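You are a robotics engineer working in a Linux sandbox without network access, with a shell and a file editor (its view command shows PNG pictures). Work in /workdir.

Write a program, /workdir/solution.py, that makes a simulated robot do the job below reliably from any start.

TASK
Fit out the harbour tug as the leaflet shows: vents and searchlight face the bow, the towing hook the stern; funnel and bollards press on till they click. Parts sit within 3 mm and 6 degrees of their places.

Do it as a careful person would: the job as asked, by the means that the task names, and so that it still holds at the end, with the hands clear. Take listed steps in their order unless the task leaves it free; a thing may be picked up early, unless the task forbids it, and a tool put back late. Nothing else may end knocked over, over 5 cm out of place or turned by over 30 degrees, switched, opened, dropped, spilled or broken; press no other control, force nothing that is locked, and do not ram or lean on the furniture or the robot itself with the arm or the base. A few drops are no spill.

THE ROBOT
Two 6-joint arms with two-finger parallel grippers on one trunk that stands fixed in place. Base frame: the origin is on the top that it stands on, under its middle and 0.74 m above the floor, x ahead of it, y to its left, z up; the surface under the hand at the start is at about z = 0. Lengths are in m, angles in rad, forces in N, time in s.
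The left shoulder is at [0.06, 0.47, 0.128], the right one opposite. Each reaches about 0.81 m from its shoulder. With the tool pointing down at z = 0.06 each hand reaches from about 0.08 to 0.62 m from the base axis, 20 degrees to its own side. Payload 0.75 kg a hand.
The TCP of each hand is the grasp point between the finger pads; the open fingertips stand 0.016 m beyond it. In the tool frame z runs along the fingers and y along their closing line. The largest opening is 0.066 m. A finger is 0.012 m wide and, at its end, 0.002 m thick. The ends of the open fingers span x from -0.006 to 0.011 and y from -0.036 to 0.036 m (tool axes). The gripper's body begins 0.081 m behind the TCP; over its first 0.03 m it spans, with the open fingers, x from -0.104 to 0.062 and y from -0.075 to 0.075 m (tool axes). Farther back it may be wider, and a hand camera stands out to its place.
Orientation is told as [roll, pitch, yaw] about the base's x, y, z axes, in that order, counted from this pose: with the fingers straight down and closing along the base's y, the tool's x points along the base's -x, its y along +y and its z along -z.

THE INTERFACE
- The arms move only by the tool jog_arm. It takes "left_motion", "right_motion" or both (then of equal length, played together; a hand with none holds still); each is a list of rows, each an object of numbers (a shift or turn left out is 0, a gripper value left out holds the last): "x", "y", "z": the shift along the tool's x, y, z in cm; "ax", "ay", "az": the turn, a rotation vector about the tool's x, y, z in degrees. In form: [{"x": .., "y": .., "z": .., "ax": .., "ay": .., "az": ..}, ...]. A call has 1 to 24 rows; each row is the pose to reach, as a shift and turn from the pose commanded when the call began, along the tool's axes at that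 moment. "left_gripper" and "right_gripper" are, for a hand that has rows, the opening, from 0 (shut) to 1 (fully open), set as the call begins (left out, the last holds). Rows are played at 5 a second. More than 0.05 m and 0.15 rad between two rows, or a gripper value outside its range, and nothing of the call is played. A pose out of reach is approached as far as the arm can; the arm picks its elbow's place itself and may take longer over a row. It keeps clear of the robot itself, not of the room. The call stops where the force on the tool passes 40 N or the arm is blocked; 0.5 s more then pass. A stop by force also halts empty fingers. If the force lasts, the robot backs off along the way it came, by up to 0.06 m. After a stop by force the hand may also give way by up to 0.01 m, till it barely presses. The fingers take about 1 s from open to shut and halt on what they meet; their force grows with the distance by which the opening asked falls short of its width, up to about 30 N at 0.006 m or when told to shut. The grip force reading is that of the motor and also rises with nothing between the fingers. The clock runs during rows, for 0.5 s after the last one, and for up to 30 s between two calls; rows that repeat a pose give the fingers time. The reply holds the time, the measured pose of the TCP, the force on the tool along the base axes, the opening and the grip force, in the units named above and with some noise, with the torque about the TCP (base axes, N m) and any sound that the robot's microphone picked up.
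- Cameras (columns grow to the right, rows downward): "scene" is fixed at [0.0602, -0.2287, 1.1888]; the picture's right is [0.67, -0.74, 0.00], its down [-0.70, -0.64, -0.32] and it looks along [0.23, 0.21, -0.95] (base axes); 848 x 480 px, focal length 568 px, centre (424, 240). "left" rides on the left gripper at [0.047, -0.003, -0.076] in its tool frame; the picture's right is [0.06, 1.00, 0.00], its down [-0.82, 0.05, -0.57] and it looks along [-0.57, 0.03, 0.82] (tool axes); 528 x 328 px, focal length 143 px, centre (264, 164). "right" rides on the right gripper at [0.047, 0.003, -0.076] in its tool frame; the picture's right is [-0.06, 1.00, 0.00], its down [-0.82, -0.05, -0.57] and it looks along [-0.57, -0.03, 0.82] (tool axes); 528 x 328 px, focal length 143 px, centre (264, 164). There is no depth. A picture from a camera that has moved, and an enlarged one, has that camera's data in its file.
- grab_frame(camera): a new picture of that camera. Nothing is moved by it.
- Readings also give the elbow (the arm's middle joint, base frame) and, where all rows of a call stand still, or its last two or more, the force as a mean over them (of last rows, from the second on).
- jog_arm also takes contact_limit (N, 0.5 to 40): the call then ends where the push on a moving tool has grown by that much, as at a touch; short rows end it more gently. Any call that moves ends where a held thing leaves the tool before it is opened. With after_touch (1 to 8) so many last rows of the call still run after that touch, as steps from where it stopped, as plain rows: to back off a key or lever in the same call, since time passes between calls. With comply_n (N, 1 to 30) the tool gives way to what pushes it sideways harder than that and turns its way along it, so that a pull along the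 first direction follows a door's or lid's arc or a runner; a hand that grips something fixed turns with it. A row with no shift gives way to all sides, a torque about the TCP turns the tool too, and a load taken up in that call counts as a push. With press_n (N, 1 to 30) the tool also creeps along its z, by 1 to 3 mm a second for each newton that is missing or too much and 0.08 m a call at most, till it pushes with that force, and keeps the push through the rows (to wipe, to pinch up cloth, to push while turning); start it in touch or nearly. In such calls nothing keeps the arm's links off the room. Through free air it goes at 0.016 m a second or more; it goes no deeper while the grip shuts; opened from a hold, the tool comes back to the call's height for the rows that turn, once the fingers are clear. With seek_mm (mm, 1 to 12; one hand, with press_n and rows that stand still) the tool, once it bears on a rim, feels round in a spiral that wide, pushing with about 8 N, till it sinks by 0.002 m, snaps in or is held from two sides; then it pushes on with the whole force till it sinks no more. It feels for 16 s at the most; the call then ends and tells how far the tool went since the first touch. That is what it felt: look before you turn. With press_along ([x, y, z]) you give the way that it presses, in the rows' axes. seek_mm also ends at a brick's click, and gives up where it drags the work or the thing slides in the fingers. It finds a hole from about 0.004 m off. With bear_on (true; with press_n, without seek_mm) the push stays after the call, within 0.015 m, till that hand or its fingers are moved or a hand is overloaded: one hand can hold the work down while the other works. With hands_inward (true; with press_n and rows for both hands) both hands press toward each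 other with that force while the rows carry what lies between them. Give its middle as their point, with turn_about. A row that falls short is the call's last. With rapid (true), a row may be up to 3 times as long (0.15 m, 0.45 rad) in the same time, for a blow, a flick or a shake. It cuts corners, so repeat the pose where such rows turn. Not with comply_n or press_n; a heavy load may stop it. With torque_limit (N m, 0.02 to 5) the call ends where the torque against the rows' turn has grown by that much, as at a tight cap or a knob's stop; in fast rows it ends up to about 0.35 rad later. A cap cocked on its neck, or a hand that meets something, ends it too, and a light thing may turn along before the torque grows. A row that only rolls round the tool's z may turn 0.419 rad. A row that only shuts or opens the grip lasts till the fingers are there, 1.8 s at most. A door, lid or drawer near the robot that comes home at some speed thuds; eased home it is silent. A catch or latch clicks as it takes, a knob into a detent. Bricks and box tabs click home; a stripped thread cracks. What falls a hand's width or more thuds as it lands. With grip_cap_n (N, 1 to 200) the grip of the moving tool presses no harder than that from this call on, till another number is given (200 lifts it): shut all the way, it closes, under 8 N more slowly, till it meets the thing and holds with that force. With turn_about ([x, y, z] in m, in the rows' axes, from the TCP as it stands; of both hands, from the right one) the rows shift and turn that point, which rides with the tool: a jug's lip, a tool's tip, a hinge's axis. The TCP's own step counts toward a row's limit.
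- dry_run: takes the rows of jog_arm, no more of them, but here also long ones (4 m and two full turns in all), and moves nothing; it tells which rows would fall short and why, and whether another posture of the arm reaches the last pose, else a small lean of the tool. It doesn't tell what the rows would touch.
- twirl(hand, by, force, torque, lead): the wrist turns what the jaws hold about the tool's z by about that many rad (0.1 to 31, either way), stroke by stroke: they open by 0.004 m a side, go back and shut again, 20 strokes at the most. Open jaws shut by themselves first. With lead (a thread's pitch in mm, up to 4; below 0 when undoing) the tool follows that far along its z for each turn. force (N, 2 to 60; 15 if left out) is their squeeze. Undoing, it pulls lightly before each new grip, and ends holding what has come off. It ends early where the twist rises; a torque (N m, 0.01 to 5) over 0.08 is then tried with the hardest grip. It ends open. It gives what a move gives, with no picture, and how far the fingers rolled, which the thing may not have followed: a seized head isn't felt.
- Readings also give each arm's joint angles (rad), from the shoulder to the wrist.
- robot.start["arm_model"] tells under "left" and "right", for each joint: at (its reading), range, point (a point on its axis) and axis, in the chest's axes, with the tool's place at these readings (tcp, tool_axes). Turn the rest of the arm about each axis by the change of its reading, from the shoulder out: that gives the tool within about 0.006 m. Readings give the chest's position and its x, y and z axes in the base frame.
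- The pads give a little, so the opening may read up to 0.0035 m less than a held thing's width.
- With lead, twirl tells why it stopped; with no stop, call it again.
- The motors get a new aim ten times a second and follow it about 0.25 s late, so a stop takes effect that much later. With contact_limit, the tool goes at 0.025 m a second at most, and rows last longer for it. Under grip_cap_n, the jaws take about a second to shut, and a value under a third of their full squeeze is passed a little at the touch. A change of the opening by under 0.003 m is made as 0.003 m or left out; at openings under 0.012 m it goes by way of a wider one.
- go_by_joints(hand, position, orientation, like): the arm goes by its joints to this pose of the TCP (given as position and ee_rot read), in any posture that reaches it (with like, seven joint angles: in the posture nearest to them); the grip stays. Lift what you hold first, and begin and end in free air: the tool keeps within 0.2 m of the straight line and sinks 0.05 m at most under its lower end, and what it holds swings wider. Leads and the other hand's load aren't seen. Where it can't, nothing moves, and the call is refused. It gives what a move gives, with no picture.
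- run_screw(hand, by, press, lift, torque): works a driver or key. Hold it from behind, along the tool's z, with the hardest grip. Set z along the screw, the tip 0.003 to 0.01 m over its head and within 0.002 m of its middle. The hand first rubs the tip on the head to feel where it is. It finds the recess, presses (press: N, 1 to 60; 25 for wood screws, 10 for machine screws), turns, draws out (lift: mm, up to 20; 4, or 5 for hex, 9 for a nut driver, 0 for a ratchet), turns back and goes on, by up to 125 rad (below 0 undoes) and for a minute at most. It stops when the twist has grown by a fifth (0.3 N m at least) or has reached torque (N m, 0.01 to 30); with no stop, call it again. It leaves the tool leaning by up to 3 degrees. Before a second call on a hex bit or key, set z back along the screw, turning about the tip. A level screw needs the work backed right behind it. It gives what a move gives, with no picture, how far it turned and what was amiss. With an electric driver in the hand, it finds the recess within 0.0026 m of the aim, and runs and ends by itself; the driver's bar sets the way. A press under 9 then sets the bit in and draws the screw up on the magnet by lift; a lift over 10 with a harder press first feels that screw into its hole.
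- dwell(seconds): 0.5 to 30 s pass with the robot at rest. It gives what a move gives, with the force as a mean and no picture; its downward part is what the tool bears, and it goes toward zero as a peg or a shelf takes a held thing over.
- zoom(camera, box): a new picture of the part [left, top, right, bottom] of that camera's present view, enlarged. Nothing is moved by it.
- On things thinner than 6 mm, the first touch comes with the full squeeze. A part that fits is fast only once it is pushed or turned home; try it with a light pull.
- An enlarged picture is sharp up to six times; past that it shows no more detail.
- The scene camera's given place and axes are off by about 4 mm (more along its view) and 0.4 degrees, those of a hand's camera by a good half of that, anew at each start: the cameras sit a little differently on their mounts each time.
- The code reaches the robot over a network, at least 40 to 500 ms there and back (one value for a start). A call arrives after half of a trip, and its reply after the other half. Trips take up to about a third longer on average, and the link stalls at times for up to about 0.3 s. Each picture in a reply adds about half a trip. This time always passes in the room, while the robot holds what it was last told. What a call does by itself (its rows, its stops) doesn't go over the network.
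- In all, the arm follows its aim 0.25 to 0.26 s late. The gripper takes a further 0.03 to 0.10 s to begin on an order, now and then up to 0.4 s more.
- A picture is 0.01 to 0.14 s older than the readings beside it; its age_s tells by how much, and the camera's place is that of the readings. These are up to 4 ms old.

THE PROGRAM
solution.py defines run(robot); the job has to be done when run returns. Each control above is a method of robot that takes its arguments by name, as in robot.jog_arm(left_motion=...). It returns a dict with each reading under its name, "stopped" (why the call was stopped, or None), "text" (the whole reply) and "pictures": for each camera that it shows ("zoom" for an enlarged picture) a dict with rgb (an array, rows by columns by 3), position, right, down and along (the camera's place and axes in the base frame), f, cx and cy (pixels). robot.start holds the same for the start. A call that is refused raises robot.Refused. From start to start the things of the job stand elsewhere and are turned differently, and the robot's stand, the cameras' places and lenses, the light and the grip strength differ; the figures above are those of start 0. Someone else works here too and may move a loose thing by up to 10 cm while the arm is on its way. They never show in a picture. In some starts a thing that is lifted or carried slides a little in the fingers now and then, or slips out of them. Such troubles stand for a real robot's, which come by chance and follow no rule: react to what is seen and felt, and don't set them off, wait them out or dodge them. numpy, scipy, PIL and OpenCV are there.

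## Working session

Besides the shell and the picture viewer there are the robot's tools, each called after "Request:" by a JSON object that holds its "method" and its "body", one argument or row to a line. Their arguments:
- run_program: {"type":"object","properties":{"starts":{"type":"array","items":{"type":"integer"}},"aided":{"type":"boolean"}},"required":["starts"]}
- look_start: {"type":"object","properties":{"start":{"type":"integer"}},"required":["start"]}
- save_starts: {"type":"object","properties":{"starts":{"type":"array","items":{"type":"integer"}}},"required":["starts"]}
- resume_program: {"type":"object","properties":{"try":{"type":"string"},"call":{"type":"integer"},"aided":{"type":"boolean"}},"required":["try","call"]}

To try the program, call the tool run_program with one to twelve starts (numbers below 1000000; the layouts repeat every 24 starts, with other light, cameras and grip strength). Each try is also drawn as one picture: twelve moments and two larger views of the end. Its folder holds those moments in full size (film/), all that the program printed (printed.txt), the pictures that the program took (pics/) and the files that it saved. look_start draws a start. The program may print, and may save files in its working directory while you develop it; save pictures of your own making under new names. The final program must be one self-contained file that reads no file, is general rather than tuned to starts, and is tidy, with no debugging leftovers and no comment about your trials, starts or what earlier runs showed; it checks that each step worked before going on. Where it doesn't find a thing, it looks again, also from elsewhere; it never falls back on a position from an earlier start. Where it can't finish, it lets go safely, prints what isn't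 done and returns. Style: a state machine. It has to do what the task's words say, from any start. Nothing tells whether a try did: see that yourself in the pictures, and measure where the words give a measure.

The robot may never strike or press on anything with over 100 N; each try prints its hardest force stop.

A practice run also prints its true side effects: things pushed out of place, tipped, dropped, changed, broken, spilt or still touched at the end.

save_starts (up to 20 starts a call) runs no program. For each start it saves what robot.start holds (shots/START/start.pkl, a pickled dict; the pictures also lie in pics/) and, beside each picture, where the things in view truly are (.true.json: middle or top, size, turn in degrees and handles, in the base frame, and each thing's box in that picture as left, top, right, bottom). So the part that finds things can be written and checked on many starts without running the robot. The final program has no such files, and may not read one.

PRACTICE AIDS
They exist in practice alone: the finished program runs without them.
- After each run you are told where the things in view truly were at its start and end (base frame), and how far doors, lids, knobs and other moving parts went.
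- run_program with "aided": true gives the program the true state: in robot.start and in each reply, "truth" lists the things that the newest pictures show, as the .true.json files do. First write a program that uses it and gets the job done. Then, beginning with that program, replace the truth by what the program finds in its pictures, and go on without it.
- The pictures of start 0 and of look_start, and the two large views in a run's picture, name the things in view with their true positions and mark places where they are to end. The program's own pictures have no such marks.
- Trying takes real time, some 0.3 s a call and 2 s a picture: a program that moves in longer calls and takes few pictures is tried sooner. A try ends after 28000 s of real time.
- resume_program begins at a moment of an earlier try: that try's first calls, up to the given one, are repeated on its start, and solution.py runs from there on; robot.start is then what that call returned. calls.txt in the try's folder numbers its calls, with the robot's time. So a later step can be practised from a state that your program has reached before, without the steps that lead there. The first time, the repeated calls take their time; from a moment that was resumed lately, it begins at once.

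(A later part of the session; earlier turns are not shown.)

```bash
cd /workdir && cat src/d_things.py src/d_with_kit.py
```

```text
# ---------------------------------------------------------------- the kit and its surroundings (sizes in mm)

DECK, BAY_FLOOR = 78.0, 64.0


def along_x(z, x=0.0):
    return frame([x * MM, 0, z * MM], rot_y(np.pi / 2))


def along_y(z):
    return frame([0, 0, z * MM], rot_x(-np.pi / 2))


def stud(length, width, bottom, height=8.0, x=0.0, y=0.0, colour="brass"):
    rings = [oblong(bottom + z, length - less, width - less, x, y)
             for z, less in ((0, 0), (height - 1.2, 0), (height, 2.4))]
    return Solid(rings, colour, crease=0.3)


def pin(diameter, bottom, height, x, y=0.0):
    profile = [(bottom, diameter), (bottom + height - 1.2, diameter), (bottom + height, diameter - 2.4)]
    return turned(profile, "brass", x, y, sides=12, crease=0.3)


def portholes(width, places, z, diameter):
    ring = oval(0, diameter, sides=12)
    return [drawn_lines(np.c_[ring[:, 0] + x, np.full(12, side * width / 2), ring[:, 1] + z], [0, side, 0], crease=0.7)
            for side in (1, -1) for x in places]


def prism(outline, bottom, top):
    return Solid([np.c_[outline, np.broadcast_to(z, len(outline))] for z in (bottom, top)])


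def hull_model():
    """The hull on its stand: x runs to the bow, from between the hatches; z runs up from the table."""
    stations = np.arange(23)
    x = 8 - 220 * np.cos(np.pi * stations / 22)
    y = [0, 12.84, 24.88, 36, 45.79, 54, 60.41, 64.97, 67.89, 69.41, 69.9, 69.9, 69.69, 68.09, 64.74, 59.3, 51.99,
         43.14, 33.12, 23.07, 13.26, 5.18, 0]
    z = DECK + np.interp(stations, [0, 12, 13, 14, 15, 16, 17, 18, 19, 22],
                         [6.94, 7.38, 8.15, 9.52, 11.2, 13.17, 15.29, 17.62, 19.12, 22.03])
    half = np.c_[x, y, z]
    outer = np.r_[half, half[-2:0:-1] * [1, -1, 1]]
    faces, corners = (unit(np.cross(UP, np.roll(outer, -1, 0) - np.roll(outer, k, 0))) for k in (0, 1))
    inner = outer - 3.15 * corners
    lines = [drawn_lines(inner, UP, tone=(0, 0, 1)), drawn_lines(outer, UP, faces, crease=0, tone=[-0.33] * 3)]
    lines += [drawn_lines(oblong(DECK, 93, 59, side * 50.5), UP, tone=(-1, 0, 0.6)) for side in (1, -1)]
    fittings = [pin(6, DECK, 8, x, side * y) for x, y in ((-157, 37), (130, 40)) for side in (1, -1)]
    fittings += [stud(length, width, DECK, 8, x)
                 for x, length, width in ((-167, 22, 6), (-111, 6, 6), (118, 6, 6), (163, 8, 18))]
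    plan = outer[:, :2]
    rail = [prism(np.r_[plan[[k - 1, k]], inner[[k, k - 1], :2]], DECK, outer[[k - 1, k, k, k - 1], 2])
            for k in range(len(outer))]
    deck = [prism(clipped(plan + 2 * corners[:, :2], low, high), BAY_FLOOR, DECK) for low, high in (
        ((-300, -99), (-97, 99)), ((97, -99), (300, 99)), ((-97, 29.5), (97, 99)), ((-97, -99), (97, -29.5)),
        ((-4, -30), (4, 30)))]
    body = Solid([np.c_[plan[::2] * scale, np.full(22, z)] for z, scale in (
        (12, (0.72, 0.45)), (25, (0.85, 0.73)), (45, (0.96, 0.97)), (BAY_FLOOR, (1.0, 1.05)))])
    return Model(fittings, lines, rail + deck + [body, block(296, 96, 0, 8, x=4), block(350, 30, 0, 20, x=4)])


def clipped(outline, low, high):
    """The part of a convex outline that lies within a box."""
    box = np.float32([low, (high[0], low[1]), high, (low[0], high[1])])
    return cv2.intersectConvexConvex(np.float32(outline), box)[1][:, 0].astype(float)


def leaflet_model():
    """The leaflet on its prop, from the middle of its lower edge; x runs away from the reader."""
    lean = frame(axes=rot_y(-60 * DEG))
    return Model([block(299, 423, -1.5, 0, x=149.5, place=lean)], bulk=[block(190, 423, 0, 3, x=98)])


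def ballast_weight(length=34, width=26, height=22, rounding=1):
    return Model([block(length, width, 0, height, "lead", rounding)])


def battery_pack(length=34.8, width=18.6, height=25.4, rounding=2.5, strap=5.6):
    return Model([block(length, width, 0, height, "blue", rounding),
                  block(strap, width + 0.6, 0.5, height + 0.4, "white", 0.8)])


def radio_receiver(length=28, width=22, height=21, rounding=1.4, label=18, label_width=6):
    return Model([block(length, width, 0, height, "green", rounding),
                  block(label, label_width, height - 1, height + 0.4, "black")])


def drive_motor(length=35, width=22, plate=5, diameter=21, drum=30, axle=17.4, band=6, saddle=25.5, saddle_width=15):
    ends = [(-drum / 2, diameter - 2), (1 - drum / 2, diameter), (drum / 2 - 1, diameter), (drum / 2, diameter - 2)]
    return Model([block(length, width, 0, plate, "black", 0.6), block(saddle, saddle_width, plate, 10, "black", crease=0),
                  turned(ends, "steel", place=along_x(axle), crease=0.3),
                  turned([(-band / 2, diameter + 0.3), (band / 2, diameter + 0.3)], "red", place=along_x(axle))])


def engine_casing(length=92, width=58, height=36, rounding=1.2, funnel=20, vent=-24, vent_side=18, port=25, pitch=23):
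    return Model([block(length, width, 0, height, "ochre", rounding), pin(14, height, 10, funnel)]
                 + [stud(6, 6, height, 8, vent, side * vent_side) for side in (1, -1)],
                 portholes(width, np.arange(-1.5, 2) * pitch, port, 7.2))


def deckhouse(length=92, width=58, height=42, rounding=1.3, tenon=16, tenon_length=24, tenon_width=28, buoy=-28,
              outside=18.7, inside=9.7, port=29.7, pitch=30.6):
    return Model([block(length, width, 0, height, "white", rounding),
                  stud(tenon_length, tenon_width, height, 8, tenon, colour="wood"),
                  turned([(height, outside), (height + 3, outside)], None, buoy)],
                 portholes(width, np.arange(-1, 2) * pitch, port, 7.8) + [drawn_lines(oval(height + 3, inside, x=buoy), UP)])


def wheelhouse(length=44, width=46, height=34, rounding=1.2, tenon_length=24, tenon_width=28, sill=14.3, lintel=27,
               post=3.7):
    panes = [drawn_lines([rot_z(k * np.pi / 2) @ [across / 2, side * (along / 2 - post), z]
                          for side, z in ((1, sill), (1, lintel), (-1, lintel), (-1, sill))],
                         rot_z(k * np.pi / 2)[:, 0], crease=0.5)
             for k, (across, along) in enumerate([(length, width), (width, length)] * 2)]
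    return Model([block(length, width, 0, height, "brown", rounding),
                  stud(tenon_length, tenon_width, height, 5, colour="wood")], panes)


def wheelhouse_roof(length=50, width=54, height=11, rounding=2):
    return Model([block(length, width, 0, height, "pale", rounding), stud(6, 6, height)])


def searchlight(foot=13, height=12, diameter=15, drum=15.2, axle=19.5, lens=13):
    ends = [(-drum / 2, diameter - 2), (1 - drum / 2, diameter), (drum / 2 - 1, diameter), (drum / 2, diameter - 2)]
    return Model([block(foot, foot, 0, height, "brass", 0.6), turned(ends, "brass", place=along_x(axle), crease=0.3),
                  turned([(drum / 2 - 1, lens), (drum / 2 + 0.5, lens)], "white", place=along_x(axle))])


def mast(foot=18, height=16, thick=7.5, thin=5.5, yard=101.7, yard_length=44, spar=2.7, ball=7.6, top=131):
    round_off = [(top + ball / 2 * (np.sin(a) - 1), ball * np.cos(a)) for a in np.linspace(-1.3, 1.3, 5)]
    return Model([block(foot, foot, 0, height, "white", 1),
                  turned([(height, thick), (top - 0.8 * ball, thin)], "pine", sides=12, crease=0),
                  turned([(-yard_length / 2, spar), (yard_length / 2, spar)], "pine", place=along_y(yard), sides=12, crease=0),
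                  turned(round_off, "brass", sides=12, crease=0)])


def anchor_winch(length=22, width=32, height=11, rounding=1, axle=19.5, cheek=18.1, outer=14, inner=11, drum=12):
    return Model([block(length, width, 0, height, "fir", rounding),
                  turned([(-inner, drum), (inner, drum)], "rope", place=along_y(axle))]
                 + [turned([(side * inner, cheek), (side * outer, cheek)], "fir", place=along_y(axle), crease=0.3)
                    for side in (1, -1)])


def towing_post(side=14, height=27.3, rounding=1.5, arm=20, thick=4.2, elbow=-13.5, tip=-15.2, tip_height=28.3):
    rise = frame([elbow * MM, 0, arm * MM], rot_y(np.arctan2(tip - elbow, tip_height - arm)))
    return Model([block(side, side, 0, height, "red", rounding),
                  turned([(elbow - 1, thick), (-side / 2, thick)], "red", place=along_x(arm), sides=10, crease=0),
                  turned([(0, thick), (np.hypot(tip - elbow, tip_height - arm), thick)], "red", place=rise, sides=10, crease=0)])


def lifeboat(length=56, width=25.3, chock=36, chock_width=18, keel=11, keel_length=45, keel_width=19, bilge=15.3,
             bilge_length=52.2, bilge_width=24.2, sheer=22, ridge=26, ridge_length=36, ridge_width=4, fullness=0.8):
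    def lofted(*rings):
        a = np.arange(24) * np.pi / 12
        x, y = np.cos(a) / 2, np.sign(np.sin(a)) * np.abs(np.sin(a)) ** fullness / 2
        return [np.c_[x * long, y * wide, np.full(24, z)] for z, long, wide in rings]
    gunwale = (sheer, length, width)
    return Model([block(chock, chock_width, 0, keel, "brown", 0.8),
                  Solid(lofted((keel, keel_length, keel_width), (bilge, bilge_length, bilge_width), gunwale), "rust", crease=0),
                  Solid(lofted(gunwale, (ridge, ridge_length, ridge_width)), "cream", crease=0)])


def funnel(diameter=32, band=34, band_top=46, height=62, bore=14.6):
    bands = ((0, band, "yellow"), (band, band_top, "red"), (band_top, height, "black"))
    return Model([turned([(low, diameter), (high, diameter)], colour, sides=28) for low, high, colour in bands],
                 [drawn_lines(oval(0, bore), -UP, crease=0.5)])


def cowl_vent(foot=13, height=12, neck=9.4, axle=34.1, back=-4.2, front=8, narrow=9.9, belly=15.6, mouth=17, throat=14.7):
    cowl = [(back, narrow), ((back + front) / 2, belly), (front, mouth)]
    return Model([block(foot, foot, 0, height, "white", 1), turned([(height, neck), (axle, neck)], "white", sides=14, crease=0),
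                  turned(cowl, "white", place=along_x(axle), crease=0),
                  turned([(front - 0.5, throat), (front + 0.1, throat)], "maroon", place=along_x(axle))])


def bollard(diameter=15, flange=2, shaft=12, neck=16.5, brim=18, brim_top=20, height=22, cap=15, crown=8, bore=6.6):
    return Model([turned([(0, diameter), (flange, diameter)], "black", sides=16, crease=0.4),
                  turned([(flange, shaft), (neck, shaft)], "black", sides=16, crease=0),
                  turned([(neck, shaft), (brim, cap), (brim_top, cap), (height, crown)], "black", sides=16, crease=0)],
                 [drawn_lines(oval(0, bore), -UP, crease=0.5)])


def finger_solids(opening):
    """The fingers in the tool frame: blade, shank and carriage of each."""
    sections = ((16.3, -1.7, 8.5, 0, 0.8), (-19.2, -14.4, 15.6, 3.5, 13.2), (-45, -23, 26, 5, 24), (-81, -26, 29, 2, 41))
    solids = []
    for side in (1, -1):
        rings = [oblong(z, front - back, thick, (front + back) / 2, side * (opening / MM / 2 + inset + thick / 2))
                 for z, back, front, inset, thick in sections]
        solids += [Solid(rings[k:k + 2], crease=0.3) for k in range(3)]
    return solids


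def finger_model(opening):
    solids = finger_solids(opening)
    model = Model(solids[::3], bulk=solids[1:3] + solids[4:])
    model.edges[(model.edges[:, 2] < 0) & (model.edges[:, 5] < 0), 13:15] = 0
    return model


def standing_things():
    """The camera's pole and the arms' feet, in the base frame."""
    pole = frame([0, 0, 0.09], rot_y(-17 * DEG))
    solids = [turned([(0, 104), (45, 104)], sides=12), turned([(45, 100), (100, 84)], sides=8),
              turned([(0, 52), (700, 52)], sides=8, place=pole)]
    for y in (470, -470):
        solids += [turned([(0, 212), (12, 212)], x=60, y=y, sides=12), turned([(12, 136), (85, 136)], x=60, y=y, sides=12),
                   turned([(85, 112), (165, 112)], x=60, y=y, sides=12), block(150, 124, 0, 65, x=-50, y=y)]
    return [(solid, np.eye(4)) for solid in solids]


HULL, LEAFLET = hull_model(), leaflet_model()
HAND_BODY = [block(54, 152, -112, -81, x=1.5), block(86, 52, -150, -88, x=-63), block(44, 32, -105, -69, x=42),
             block(62, 72, -230, -112)]
LINK = block(76, 84, -35, 335)

# ---------------------------------------------------------------- the parts' kinds and places

# Each colour as the logarithms of red and of blue over green and of its brightness, all against the table's grey.
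COLOURS = {"black": (0.03, -0.02, -1.15), "blue": (-0.4, 0.47, -0.36), "brass": (0.3, -0.7, -0.55),
           "brown": (0.45, -0.3, -0.7), "cream": (0.02, -0.11, 0.36), "fir": (-0.39, -0.31, -0.88),
           "green": (-0.5, -0.56, -0.58), "lead": (0.0, 0.02, -0.4), "maroon": (0.6, -0.1, -1.2),
           "ochre": (0.26, -0.51, -0.12), "pale": (0.01, -0.01, 0.16), "pine": (0.19, -0.35, -0.02),
           "red": (1.05, -0.08, -0.68), "rope": (0.1, -0.21, 0.02), "rust": (0.7, -0.44, -0.7),
           "steel": (0.03, -0.03, -0.29), "white": (0.01, -0.03, 0.33), "wood": (0.32, -0.38, -0.22),
           "yellow": (0.14, -1.05, -0.04)}
ROUND = 24
FINGERTIP, PAD_MIDDLE = 16.3, 3.4


def pinch(axis, width, places, cost=0.0, depth=4.0):
    """Places where the fingers can close along an axis, reaching past each by depth."""
    return [(np.array(place, float), np.eye(3)[axis] if np.isscalar(axis) else axis, width, cost, depth) for place in places]


def faces(length, width, heights, cost=0.0, x=0.0):
    """Pinches on the four sides of a block, at their middles and towards their ends."""
    pinches = []
    for axis, across, along in ((1, width, length), (0, length, width)):
        steps = [0.0] if along < 30 else np.linspace(7 - along / 2, along / 2 - 7, 3 if along < 60 else 5)
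        for step in steps if across < 60 else ():
            pinches += pinch(axis, across, [[x + step * axis, step * (1 - axis), z] for z in heights], cost + abs(step) / 20)
    return pinches


def shaft(diameter, heights, cost=0.0, depth=4.0, x=0.0):
    """Pinches all round an upright cylinder."""
    return [one for a in np.arange(ROUND // 2) * 2 * np.pi / ROUND
            for one in pinch(rot_z(a)[:, 0], diameter, [[x, 0, z] for z in heights], cost, depth)]


class Kind:
    """One kind of part: turns counts its equal turns about z, and it sinks by entry (mm) into its seat."""

    def __init__(self, name, model, turns, pinches, entry=8.0, clicks=False, face=None):
        self.name, self.model, self.turns, self.entry, self.clicks, self.face = name, model, turns, entry * MM, clicks, face
        self.equals = frames(np.zeros(3), spin(2, np.arange(turns) * 2 * np.pi / turns))
        grasps, widths, costs = [], [], []
        for place, axis, width, cost, depth in pinches:
            for side in (axis, -axis):
                ahead = -UP if abs(side[2]) < 0.5 else np.eye(3)[0]
                axes = np.c_[np.cross(side, ahead), side, ahead] @ spin(1, np.arange(48) * np.pi / 24)
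                grasps.append(frames((place - axes @ [PAD_MIDDLE, 0, FINGERTIP - depth]) * MM, axes))
                widths.append(np.full(48, width * MM))
                costs.append(np.full(48, cost))
        self.grasps, self.widths, self.costs = map(np.concatenate, (grasps, widths, costs))
        self.families = self.find_families()
        self.rests = self.find_rests()
        self.usual = [rest for rest in self.rests if abs(rest[2, 2] - (not clicks)) < 0.1][:1]

    def find_families(self):
        """Numbers the grasps so that those which differ by an equal turn have the same number."""
        keys = [(grasps[:, :3] * [1, 1, 1, 50]).reshape(-1, 12) for grasps in (self.grasps, self.equals[-1] @ self.grasps)]
        distance, after = cKDTree(keys[0]).query(keys[1])
        families = np.arange(len(self.grasps))
        after = np.where(distance < 1e-3, after, families)
        for _ in range(self.turns):
            families = np.minimum(families, families[after])
        return families

    def find_rests(self):
        """The poses in which the part can lie on a level, with its middle over the origin, the steadiest first."""
        points = np.concatenate([s.corners + s.radius * np.sign(s.corners - s.corners.mean(0)) for s in self.model.solids])
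        points = points - self.model.points.mean(0)
        ups = -ConvexHull(points).equations[:, :3]
        found = []
        for up in ups[np.unique(ups.round(3), axis=0, return_index=True)[1]]:
            R = Rotation.align_vectors([UP], [up])[0].as_matrix()
            laid = points @ R.T
            foot = cv2.convexHull(np.float32(laid[laid[:, 2] < laid[:, 2].min() + 0.05 * MM, :2] / MM))
            found.append((cv2.pointPolygonTest(foot, (0, 0), True) * MM / -laid[:, 2].min(), R))
        rests = []
        for steadiness, R in sorted(found, key=lambda entry: -entry[0]):
            if steadiness > 0.08 and all((self.equals[:, :3, :3] @ R[2] @ rest[2, :3]).max() < 0.95 for rest in rests):
                lowest = min((s.corners @ R[2]).min() - s.radius for s in self.model.solids)
                rests.append(frame([*-(R @ self.model.centre)[:2], -lowest], R))
        return rests


class Slot:
    """A part's place (mm) on the hull, or on the part in another slot, and the leaflet's step that fills it."""

    def __init__(self, step, kind, place, bearer=None):
        self.step, self.kind, self.place, self.bearer = step, kind, frame(np.array(place) * MM), bearer
        self.thing = None


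def kit_slots():
    """The leaflet's steps; every part's x is to point to the bow."""
    motor = Kind("drive motor", drive_motor(), 2, pinch(1, 21, [[x, 0, 17.4] for x in (0, -9, 9)], depth=3.5)
                 + pinch(0, 30, [[0, 0, 19]], 1.0), entry=4)
    ballast = Kind("ballast weight", ballast_weight(), 2, faces(34, 26, (12, 16)) + pinch(2, 22, [[0, 0, 11]], 1.0), entry=4)
    battery = Kind("battery pack", battery_pack(), 2, faces(35, 19, (13, 18)) + pinch(2, 25.5, [[0, 0, 13]], 1.0), entry=4)
    receiver = Kind("radio receiver", radio_receiver(), 2, faces(28, 22, (11, 15)) + pinch(2, 21, [[0, 0, 10.5]], 1.0), entry=4)
    casing = Kind("engine casing", engine_casing(), 1, faces(92, 58, (24, 29)) + shaft(14, [41], 4.0, 3.5, 20)
                  + pinch(2, 36, [[x, 0, 18] for x in (0, 38, -38)], 3.0), entry=14)
    house = Kind("deckhouse", deckhouse(), 1, faces(92, 58, (26, 34)) + faces(24, 28, [46], 3.0, 16)
                 + pinch(2, 42, [[x, y, 21] for x in (-8, 38) for y in (-20, 20)], 3.0), entry=14)
    bitt = Kind("bollard", bollard(), ROUND, shaft(12, [10], depth=3.0), clicks=True, face=-UP)
    winch = Kind("anchor winch", anchor_winch(), 2, pinch(1, 28, [[0, 0, 19.5]]) + faces(22, 32, [6.5], 0.8))
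    boat = Kind("lifeboat", lifeboat(), 2, pinch(1, 25.3, [[0, 0, 20.5]]) + pinch(0, 36, [[0, 0, 5.5]], 2.0)
                + pinch(2, 26, [[0, 0, 13]], 3.0))
    post = Kind("towing post", towing_post(), 1, pinch(1, 14, [[0, 0, z] for z in (13, 20)]) + pinch(0, 14, [[0, 0, 8]], 1.0)
                + pinch(2, 27.3, [[0, 0, 13.6]], 3.0))
    vent = Kind("cowl vent", cowl_vent(), 1, faces(13, 13, [7.5]) + shaft(9.4, [19], 1.0), face=np.eye(3)[0])
    stack = Kind("funnel", funnel(), ROUND, shaft(32, [34, 46], depth=6.0), entry=10, clicks=True, face=-UP)
    bridge = Kind("wheelhouse", wheelhouse(), 2, faces(44, 46, (17, 25)) + faces(24, 28, [37.5], 4.0))
    roof = Kind("wheelhouse roof", wheelhouse_roof(), 2, faces(50, 54, [6]) + faces(6, 6, [16], 4.0)
                + pinch(2, 11, [[x, y, 5.5] for x, y in ((18, 0), (-18, 0), (0, 20), (0, -20))], 3.0), entry=5)
    lamp = Kind("searchlight", searchlight(), 1, pinch(1, 15, [[0, 0, 19.5]]) + pinch(0, 15.7, [[0, 0, 19.5]], 0.3)
                + faces(13, 13, [7], 0.3), face=np.eye(3)[0])
    pole = Kind("mast", mast(), 2, shaft(6.8, [56]) + shaft(6.5, [70], 0.3) + shaft(6.3, [84], 1.0) + faces(18, 18, [9]))
    slots = [Slot(2, kind, [x, 0, BAY_FLOOR]) for kind, x in ((motor, -71.5), (ballast, -29.5), (battery, 29.5), (receiver, 71.5))]
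    aft, fore = Slot(3, casing, [-50.5, 0, BAY_FLOOR]), Slot(3, house, [50.5, 0, BAY_FLOOR])
    slots += [aft, fore] + [Slot(4, bitt, [x, side * y, DECK]) for x, y in ((-157, 37), (130, 40)) for side in (1, -1)]
    slots += [Slot(5, kind, [x, 0, DECK]) for kind, x in ((winch, 163), (boat, -167), (post, -111))]
    slots += [Slot(6, stack, [20, 0, 36], aft)] + [Slot(6, vent, [-24, y, 36], aft) for y in (18, -18)]
    cabin = Slot(7, bridge, [16, 0, 42], fore)
    top = Slot(8, roof, [0, 0, 34], cabin)
    return slots + [cabin, top, Slot(9, lamp, [0, 0, 11], top), Slot(9, pole, [118, 0, DECK])]
```

```bash
cd /workdir && cat src/e_arm.py src/f_rig.py
```

```text
# ---------------------------------------------------------------- the arms

SIDES = ("left", "right")
DOWNWARD = np.diag([-1.0, 1.0, -1.0])
UPPER_ARM, FOREARM, HAND = np.array([0.0595, 0.0, 0.3]), 0.3, 0.2
FULL_OPENING = 0.066
JOINT_STIFFNESS = np.array([40.0, 140.0, 180.0, 45.0, 50.0, 8.0])
# By how much a joint's aim must lead it: constant, per N m of weight, and the same two for its friction.
USUAL_LEAD = 1e-3 * np.array([[0, 0, 2.0, 0], [0, -2.5, 4.5, 1.25], [0, -2.1, 3.0, 1.0],
                              [0, -5.0, 3.3, 1.0], [0, -5.0, 4.5, 1.0], [0, 0, 2.5, 0]])
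# How far the motors' aim strays from the one given, and the share of that which lasts from one move to the next.
STRAY, STRAY_KEPT = 1.2 * MM, 0.9


class Trouble(Exception):
    """A step did not go as it should."""


class Chain:
    """The kinematics of one arm; angles and poses may come in stacks."""

    def __init__(self, model, chest):
        self.sense = np.sign(model["axis"][0][2])
        self.base = frame(np.add(chest, model["point"][1]))
        self.limits = np.delete(model["range"], 2, 0) + [0.1, -0.1]

    def links(self, q):
        """Places and axes of the six joints, and the tool's pose."""
        q = np.asarray(q, float)
        at, R = np.broadcast_to(self.base[:3, 3], q.shape[:-1] + (3,)), self.base[:3, :3]
        places, axes = [], []
        steps = (0 * UP, UPPER_ARM, FOREARM * UP, 0 * UP, 0 * UP, HAND * UP)
        for j, (axis, step) in enumerate(zip((2, 1, 1, 2, 1, 2), steps)):
            sense = self.sense if axis == 2 else 1
            R = R @ spin(axis, sense * q[..., j])
            places.append(at)
            axes.append(sense * R[..., axis])
            at = at + R @ step
        return np.stack(places, -2), np.stack(axes, -2), frames(at, R)

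    def pose(self, q):
        return self.links(q)[2]

    @staticmethod
    def bends(out, up):
        """The shoulder's and the elbow's angles that put the wrist that far out from the shoulder and above it."""
        length, crook = np.linalg.norm(UPPER_ARM), np.arctan2(UPPER_ARM[0], UPPER_ARM[2])
        bend = np.arccos(np.clip((out ** 2 + up ** 2 - length ** 2 - FOREARM ** 2) / (2 * length * FOREARM), -1, 1))
        lift = np.arctan2(out, up) - crook - np.arctan2(FOREARM * np.sin(bend), length + FOREARM * np.cos(bend))
        return lift, bend + crook

    def raised(self, q, height, drawn_in):
        """A posture like q with the tool that high, and the wrist drawn by a share toward mid reach.

        Without a share, the arm swings up from its shoulder."""
        places, _, tool = self.links(q)
        if not drawn_in and tool[2, 3] >= height:
            return q
        postures, rise = np.tile(q, (33, 1)), np.linspace(0, 0.32, 33)
        if drawn_in is None:
            postures[:, 1] -= 2 * rise
        else:
            wrist = places[3] - places[0]
            out, up = np.hypot(*wrist[:2]), wrist[2] + rise
            out = np.minimum(out + drawn_in * (0.3 - out), np.sqrt(np.maximum(0.585 ** 2 - up ** 2, 0.04)))
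            postures[:, 1], postures[:, 2] = self.bends(out, up)
            postures[:, 4] = np.clip(q[4] - np.cos(q[3]) * (postures - q)[:, 1:3].sum(1), 0.3, max(q[4], 1.6))
        heights = self.pose(postures)[:, 2, 3]
        return postures[np.argmax(heights >= min(height, heights.max()))]

    def solve(self, T):
        """Joint angles for tool poses, and how far they stay from every limit (below 0: out of reach)."""
        T = inverse(self.base) @ T
        wrist = T[..., :3, 3] - HAND * T[..., :3, 2]
        swing, out = np.arctan2(wrist[..., 1], wrist[..., 0]), np.hypot(wrist[..., 0], wrist[..., 1])
        lift, elbow = self.bends(out, wrist[..., 2])
        M = np.swapaxes(spin(2, swing) @ spin(1, lift + elbow), -1, -2) @ T[..., :3, :3]
        q = np.stack([self.sense * swing, lift, elbow, self.sense * np.arctan2(M[..., 1, 2], M[..., 0, 2]),
                      np.arccos(np.clip(M[..., 2, 2], -1, 1)),
                      self.sense * np.arctan2(M[..., 2, 1], -M[..., 2, 0])], -1)
        slack = np.minimum(q - self.limits[:, 0], self.limits[:, 1] - q).min(-1)
        others = (elbow - 0.5, q[..., 4] - 0.25, 2.0 - np.abs(q[..., 3]), 2.3 - np.abs(swing), 3 * (out - 0.12))
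        return q, np.min([slack, *others], 0)

    def jacobian(self, q):
        """The tool's speed and spin in the base frame for each joint."""
        places, axes, T = self.links(q)
        return np.swapaxes(np.concatenate([np.cross(axes, T[..., None, :3, 3] - places), axes], -1), -1, -2)

    def weight(self, q):
        """Roughly the torque that the arm's own weight puts on each joint."""
        places, axes, T = self.links(q)
        masses = ((1, 0.8, places[..., 1:3, :].mean(-2)), (2, 0.75, places[..., 2:4, :].mean(-2)),
                  (5, 0.9, T[..., :3, 3] - 0.11 * T[..., :3, 2] - 0.01 * T[..., :3, 0]))
        return sum((np.arange(6) <= last) * (np.cross(centre[..., None, :] - places, -9.81 * mass * UP) * axes).sum(-1)
                   for last, mass, centre in masses)


class Arm:
    """Moves one arm along true joint angles, allowing for its offsets, its sag and its friction."""

    def __init__(self, rig, side):
        self.rig, self.side = rig, side
        start = rig.robot.start
        self.motors, self.chain = (Chain(start["arm_model"][side], start["chest position"]) for _ in range(2))
        self.mount = inverse(self.told_pose()) @ camera_pose(start["pictures"][side])
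        self.aim = self.told_pose()
        doubt = np.tile([1.0, 0.6, 1.0, 0.3], (6, 1))
        doubt[3:, 1] = 3.0
        self.habits = np.r_[USUAL_LEAD.ravel(), np.zeros(3)]
        self.habits_cov = np.diag(np.r_[1e-3 * doubt.ravel(), [STRAY] * 3] ** 2)
        self.load = None

    def told_pose(self):
        reading = self.rig.reading
        axes = Rotation.from_euler("xyz", reading[self.side + "_ee_rot"]).as_matrix() @ DOWNWARD
        return frame(reading[self.side + "_position"], axes)

    def told_joints(self):
        return self.motors.solve(self.told_pose())[0]

    def joints(self):
        q = self.told_joints()
        return q + self.rig.errors.of_joints(self, q)

    def pose(self):
        return self.chain.pose(self.joints())

    def lens(self):
        """The camera's pose in the tool frame."""
        return self.mount @ from_twist(self.rig.errors.of_mount(self))

    def opening(self):
        return self.rig.reading[self.side + "_grip_width"]

    def lead_terms(self, q, sense):
        weight = self.chain.weight(q)
        return np.stack([np.ones_like(weight), weight, sense, sense * np.abs(weight)], -1)

    def forget_stray(self, kept):
        scale = np.r_[np.ones(24), [kept] * 3]
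        self.habits = scale * self.habits
        self.habits_cov = np.outer(scale, scale) * self.habits_cov + np.diag(1 - scale ** 2) * STRAY ** 2

    def learn_habits(self, sense):
        """Learns, from the joints that were turning when a move through free air ended, how they trail their aims."""
        q = self.told_joints()
        terms, lead = self.lead_terms(q, sense), self.motors.solve(self.aim)[0] - q
        yields = np.linalg.inv(self.motors.jacobian(q))[:, :3]
        for j in np.nonzero(sense)[0]:
            row = np.r_[np.outer(np.eye(6)[j], terms[j]).ravel(), -yields[j]]
            pull = self.habits_cov @ row
            doubt, miss = row @ pull + 0.0025 ** 2, lead[j] - row @ self.habits
            if miss ** 2 < 14 * doubt:
                self.habits = self.habits + pull * miss / doubt
                self.habits_cov = self.habits_cov - np.outer(pull, pull) / doubt

    def take_up(self):
        """Gives the arm a first aim, a little above where it stands."""
        self.aim = shifted(self.told_pose(), 0.02 * UP)
        self.rig.call("go_by_joints", hand=self.side, position=self.aim[:3, 3].tolist(),
                      orientation=Rotation.from_matrix(self.aim[:3, :3] @ DOWNWARD).as_euler("xyz").tolist(),
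                      like=self.rig.reading[self.side + "_joint angles"])

    def play(self, aims, opening=None, **options):
        """Sends poses to the motors as rows; tells why the arm was stopped, if it was."""
        if opening is not None:
            options[self.side + "_gripper"] = float(np.clip(opening / FULL_OPENING, 0, 1))
        while len(aims):
            rows, last = [], self.aim
            for aim in aims[:24]:
                twist = to_twist(inverse(self.aim) @ aim)
                if rows and np.linalg.norm(twist[3:]) > 2.6:
                    break
                rows.append(dict(zip(("x", "y", "z", "ax", "ay", "az"), np.r_[twist[:3] * 100, twist[3:] / DEG].tolist())))
                last = aim
            reading = self.rig.call("jog_arm", **{self.side + "_motion": rows}, **options)
            self.aim, aims = last, aims[len(rows):]
            if reading["stopped"]:
                self.aim = self.told_pose()
                return reading["stopped"]
            if "out of reach" in reading["text"]:
                self.take_up()
                return "the arm fell short"
        return None

    def follow(self, path, pace=0.04, push=None, opening=None, rest=0, **options):
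        """Goes along true joint angles at pace m a row; push is a force to bear on something with at the end."""
        here = self.told_joints()
        path = np.atleast_2d(path)
        path = np.r_[[here], path - self.rig.errors.of_joints(self, path)]
        sense = np.clip(np.diff(path, axis=0) / 0.0015, -1, 1)
        for k in range(1, len(sense)):
            sense[k] = np.where(np.abs(sense[k]) < 1, np.clip(sense[k - 1] + 2 * sense[k], -1, 1), sense[k])
        self.forget_stray(STRAY_KEPT ** (1 + len(sense) / 6))
        aims = path[1:] + (self.lead_terms(path[1:], sense) * self.habits[:24].reshape(6, 4)).sum(-1)
        if push is not None:
            aims[-1] += self.chain.jacobian(path[-1])[:3].T @ push / JOINT_STIFFNESS
        aims = np.r_[[self.motors.solve(shifted(self.aim, self.habits[24:]))[0]], aims]
        fine = np.concatenate([np.linspace(a, b, int(np.abs(b - a).max() / 0.02) + 2)[1:] for a, b in zip(aims, aims[1:])])
        fine = np.r_[aims[:1], fine]
        poses = self.motors.pose(fine)
        turn = Rotation.from_matrix(np.swapaxes(poses[:-1, :3, :3], 1, 2) @ poses[1:, :3, :3]).magnitude()
        shift = np.linalg.norm(np.diff(poses[:, :3, 3], axis=0), axis=1)
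        length = np.r_[0, np.cumsum(np.maximum(shift / pace, turn / min(0.14, 8 * pace)) + 1e-9)]
        marks = np.linspace(0, length[-1], int(np.ceil(length[-1])) + 1)[1:]
        rows = self.motors.pose(np.array([np.interp(marks, length, joint) for joint in fine.T]).T)
        rows[:, :3, 3] -= self.habits[24:]
        stopped = self.play(list(rows) + [rows[-1]] * rest, opening, **options)
        if not stopped and push is None and not options:
            turned, least = (self.told_joints() - here, 0.0015) if len(path) < 6 else (path[-1] - path[-4], 0.015)
            self.learn_habits(np.sign(turned) * (np.abs(turned) > least))
        return stopped

    def straight(self, start, end):
        """Joint angles along a straight line between two tool poses, or None where it leaves the reach."""
        shift, turn = gap(start, end)
        shares = np.linspace(0, 1, int(max(shift / 0.012, turn / 0.08)) + 2)[1:]
        path, slack = self.chain.solve(np.array([blend(start, end, share) for share in shares]))
        jumps = np.abs(np.diff(np.r_[[self.chain.solve(start)[0]], path], axis=0)).max()
        return path if slack.min() > -0.03 and jumps < 0.6 else None

    def slide(self, target, pace=0.02, **options):
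        """Takes the tool straight to a pose."""
        path = self.straight(self.pose(), target)
        if path is None:
            raise Trouble("the way leaves the arm's reach")
        return self.follow(path, pace, **options)

    def set_fingers(self, opening, **options):
        self.play([self.aim] * (3 + int(abs(opening - self.opening()) / 0.012)), opening, **options)

# ---------------------------------------------------------------- the robot and what it gets wrong

SAGGING = [1, 2, 4]


class Errors:
    """A running estimate of the joints' offsets and sag, the cameras' mounts and the hull's place."""

    BLOCKS = {"left": slice(0, 21), "right": slice(21, 42), "scene": slice(42, 48), "hull": slice(48, 54)}

    def __init__(self, arms):
        self.arms = arms
        joints = [0.02, 0.012, 0.015, 0.04, 0.025, 0.045]
        arm = np.r_[joints, 0.001, 0.002, 0.004, 3 * MM, 3 * MM, 2 * MM, 0.003, 0.003, 0.001, [2.3 * MM] * 3, [0.2 * DEG] * 3]
        scene = np.r_[4 * MM, 4 * MM, 8 * MM, [0.45 * DEG] * 3]
        hull = np.r_[30 * MM, 30 * MM, 0.3 * MM, 0.03 * DEG, 0.03 * DEG, 4 * DEG]
        self.values, self.cov = np.zeros(54), np.diag(np.r_[arm, arm, scene, hull] ** 2)

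    def of(self, name):
        return self.values[self.BLOCKS[name]]

    def of_joints(self, arm, q):
        values = self.of(arm.side)
        return values[:6] + arm.chain.weight(q) * (values[6:9] @ np.eye(6)[SAGGING])

    def of_mount(self, arm):
        return self.of(arm.side)[15:]

    def learn(self, reach, doubt, twist, left):
        """Takes in a fit: reach tells how the errors move the fitted pose, doubt and left its covariances."""
        gain = self.cov @ reach.T @ np.linalg.inv(doubt)
        self.values = self.values + gain @ twist
        self.cov = self.cov - gain @ (doubt - left) @ gain.T
        for side, arm in self.arms.items():
            arm.chain.base = arm.motors.base @ from_twist(self.of(side)[9:15])


class Shot:
    """A picture, with what the arm read when it was taken."""

    def __init__(self, rig, camera, picture):
        self.rig, self.camera, self.picture, self.view = rig, camera, picture, View(picture)
        self.number = rig.shots = rig.shots + 1
        self.arm = rig.arms.get(camera)
        self.postures = {arm: (arm.joints(), arm.opening()) for arm in rig.arms.values() if arm is not self.arm}
        if self.arm:
            self.told, self.opening = self.arm.told_joints(), self.arm.opening()

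    def tool(self):
        return self.arm.chain.pose(self.told + self.rig.errors.of_joints(self.arm, self.told))

    def pose(self):
        if self.arm:
            return self.tool() @ self.arm.lens()
        return self.view.told @ from_twist(self.rig.errors.of("scene"))

    def sight(self):
        return Camera(self.picture, self.pose())

    def reach(self, T):
        """How the errors move a thing at the pose T, as this picture shows it, in the thing's own frame."""
        reach = np.zeros((6, len(self.rig.errors.values)))
        block = reach[:, Errors.BLOCKS[self.camera]]
        block[:, -6:] = -adjoint(inverse(T) @ self.pose())
        if self.arm:
            joints = -adjoint(inverse(T) @ frame(self.tool()[:3, 3])) @ self.arm.chain.jacobian(self.told)
            block[:, :6], block[:, 6:9] = joints, (joints * self.arm.chain.weight(self.told))[:, SAGGING]
            block[:, 9:15] = -adjoint(inverse(T) @ self.arm.chain.base)
        return reach

    def wobble(self, T):
        """The doubt about a thing's pose that no error accounts for."""
        if not self.arm:
            return spread(0.3, 0.05)
        carry = adjoint(inverse(T) @ self.tool())
        return carry @ spread(0.35, 0.12) @ carry.T

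    def doubt(self, T):
        reach = self.reach(T)
        return reach @ self.rig.errors.cov @ reach.T + self.wobble(T)


class Rig:
    """The robot with its latest readings."""

    def __init__(self, robot):
        self.robot, self.reading, self.shots = robot, dict(robot.start), 0
        self.arms = {side: Arm(self, side) for side in SIDES}
        self.errors = Errors(self.arms)
        self.wide = {name: {key: value for key, value in picture.items() if key != "rgb"}
                     for name, picture in robot.start["pictures"].items()}
        self.shapes = {name: np.array(np.shape(picture["rgb"])[1::-1]) for name, picture in robot.start["pictures"].items()}

    def call(self, control, **arguments):
        try:
            reply = getattr(self.robot, control)(**arguments)
        except self.robot.Refused as refusal:
            raise Trouble(f"{control} was refused: {refusal}") from refusal
        if "pictures" not in reply or not reply["pictures"]:
            self.reading.update(reply)
        return reply

    def eye(self, camera):
        if camera in self.arms:
            return self.arms[camera].pose() @ self.arms[camera].lens()
        return camera_pose(self.wide[camera]) @ from_twist(self.errors.of("scene"))

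    def shoot(self, camera, points=None, border=0.0, most=6.0):
        """Takes a picture, enlarged to show the points with a border (m) round them."""
        shape, lens = self.shapes[camera], self.wide[camera]
        if points is not None:
            local = apply(inverse(self.eye(camera)), points)
            scale = lens["f"] / np.maximum(local[:, 2:], 0.02)
            at = local[:, :2] * scale + [lens["cx"], lens["cy"]]
            low, high = np.clip((at - border * scale).min(0), 0, shape), np.clip((at + border * scale).max(0), 0, shape)
            share = max(((high - low) / shape).max(), 1 / most)
            if share < 0.95:
                return self.zoom(camera, (low + high) / 2, share)
        return Shot(self, camera, self.call("grab_frame", camera=camera)["pictures"][camera])

    def zoom(self, camera, middle, share):
        shape = self.shapes[camera]
        corner = np.clip(middle - share * shape / 2, 0, (1 - share) * shape)
        box = np.r_[corner, np.minimum(corner + share * shape, shape)]
        return Shot(self, camera, self.call("zoom", camera=camera, box=box.tolist())["pictures"]["zoom"])
```

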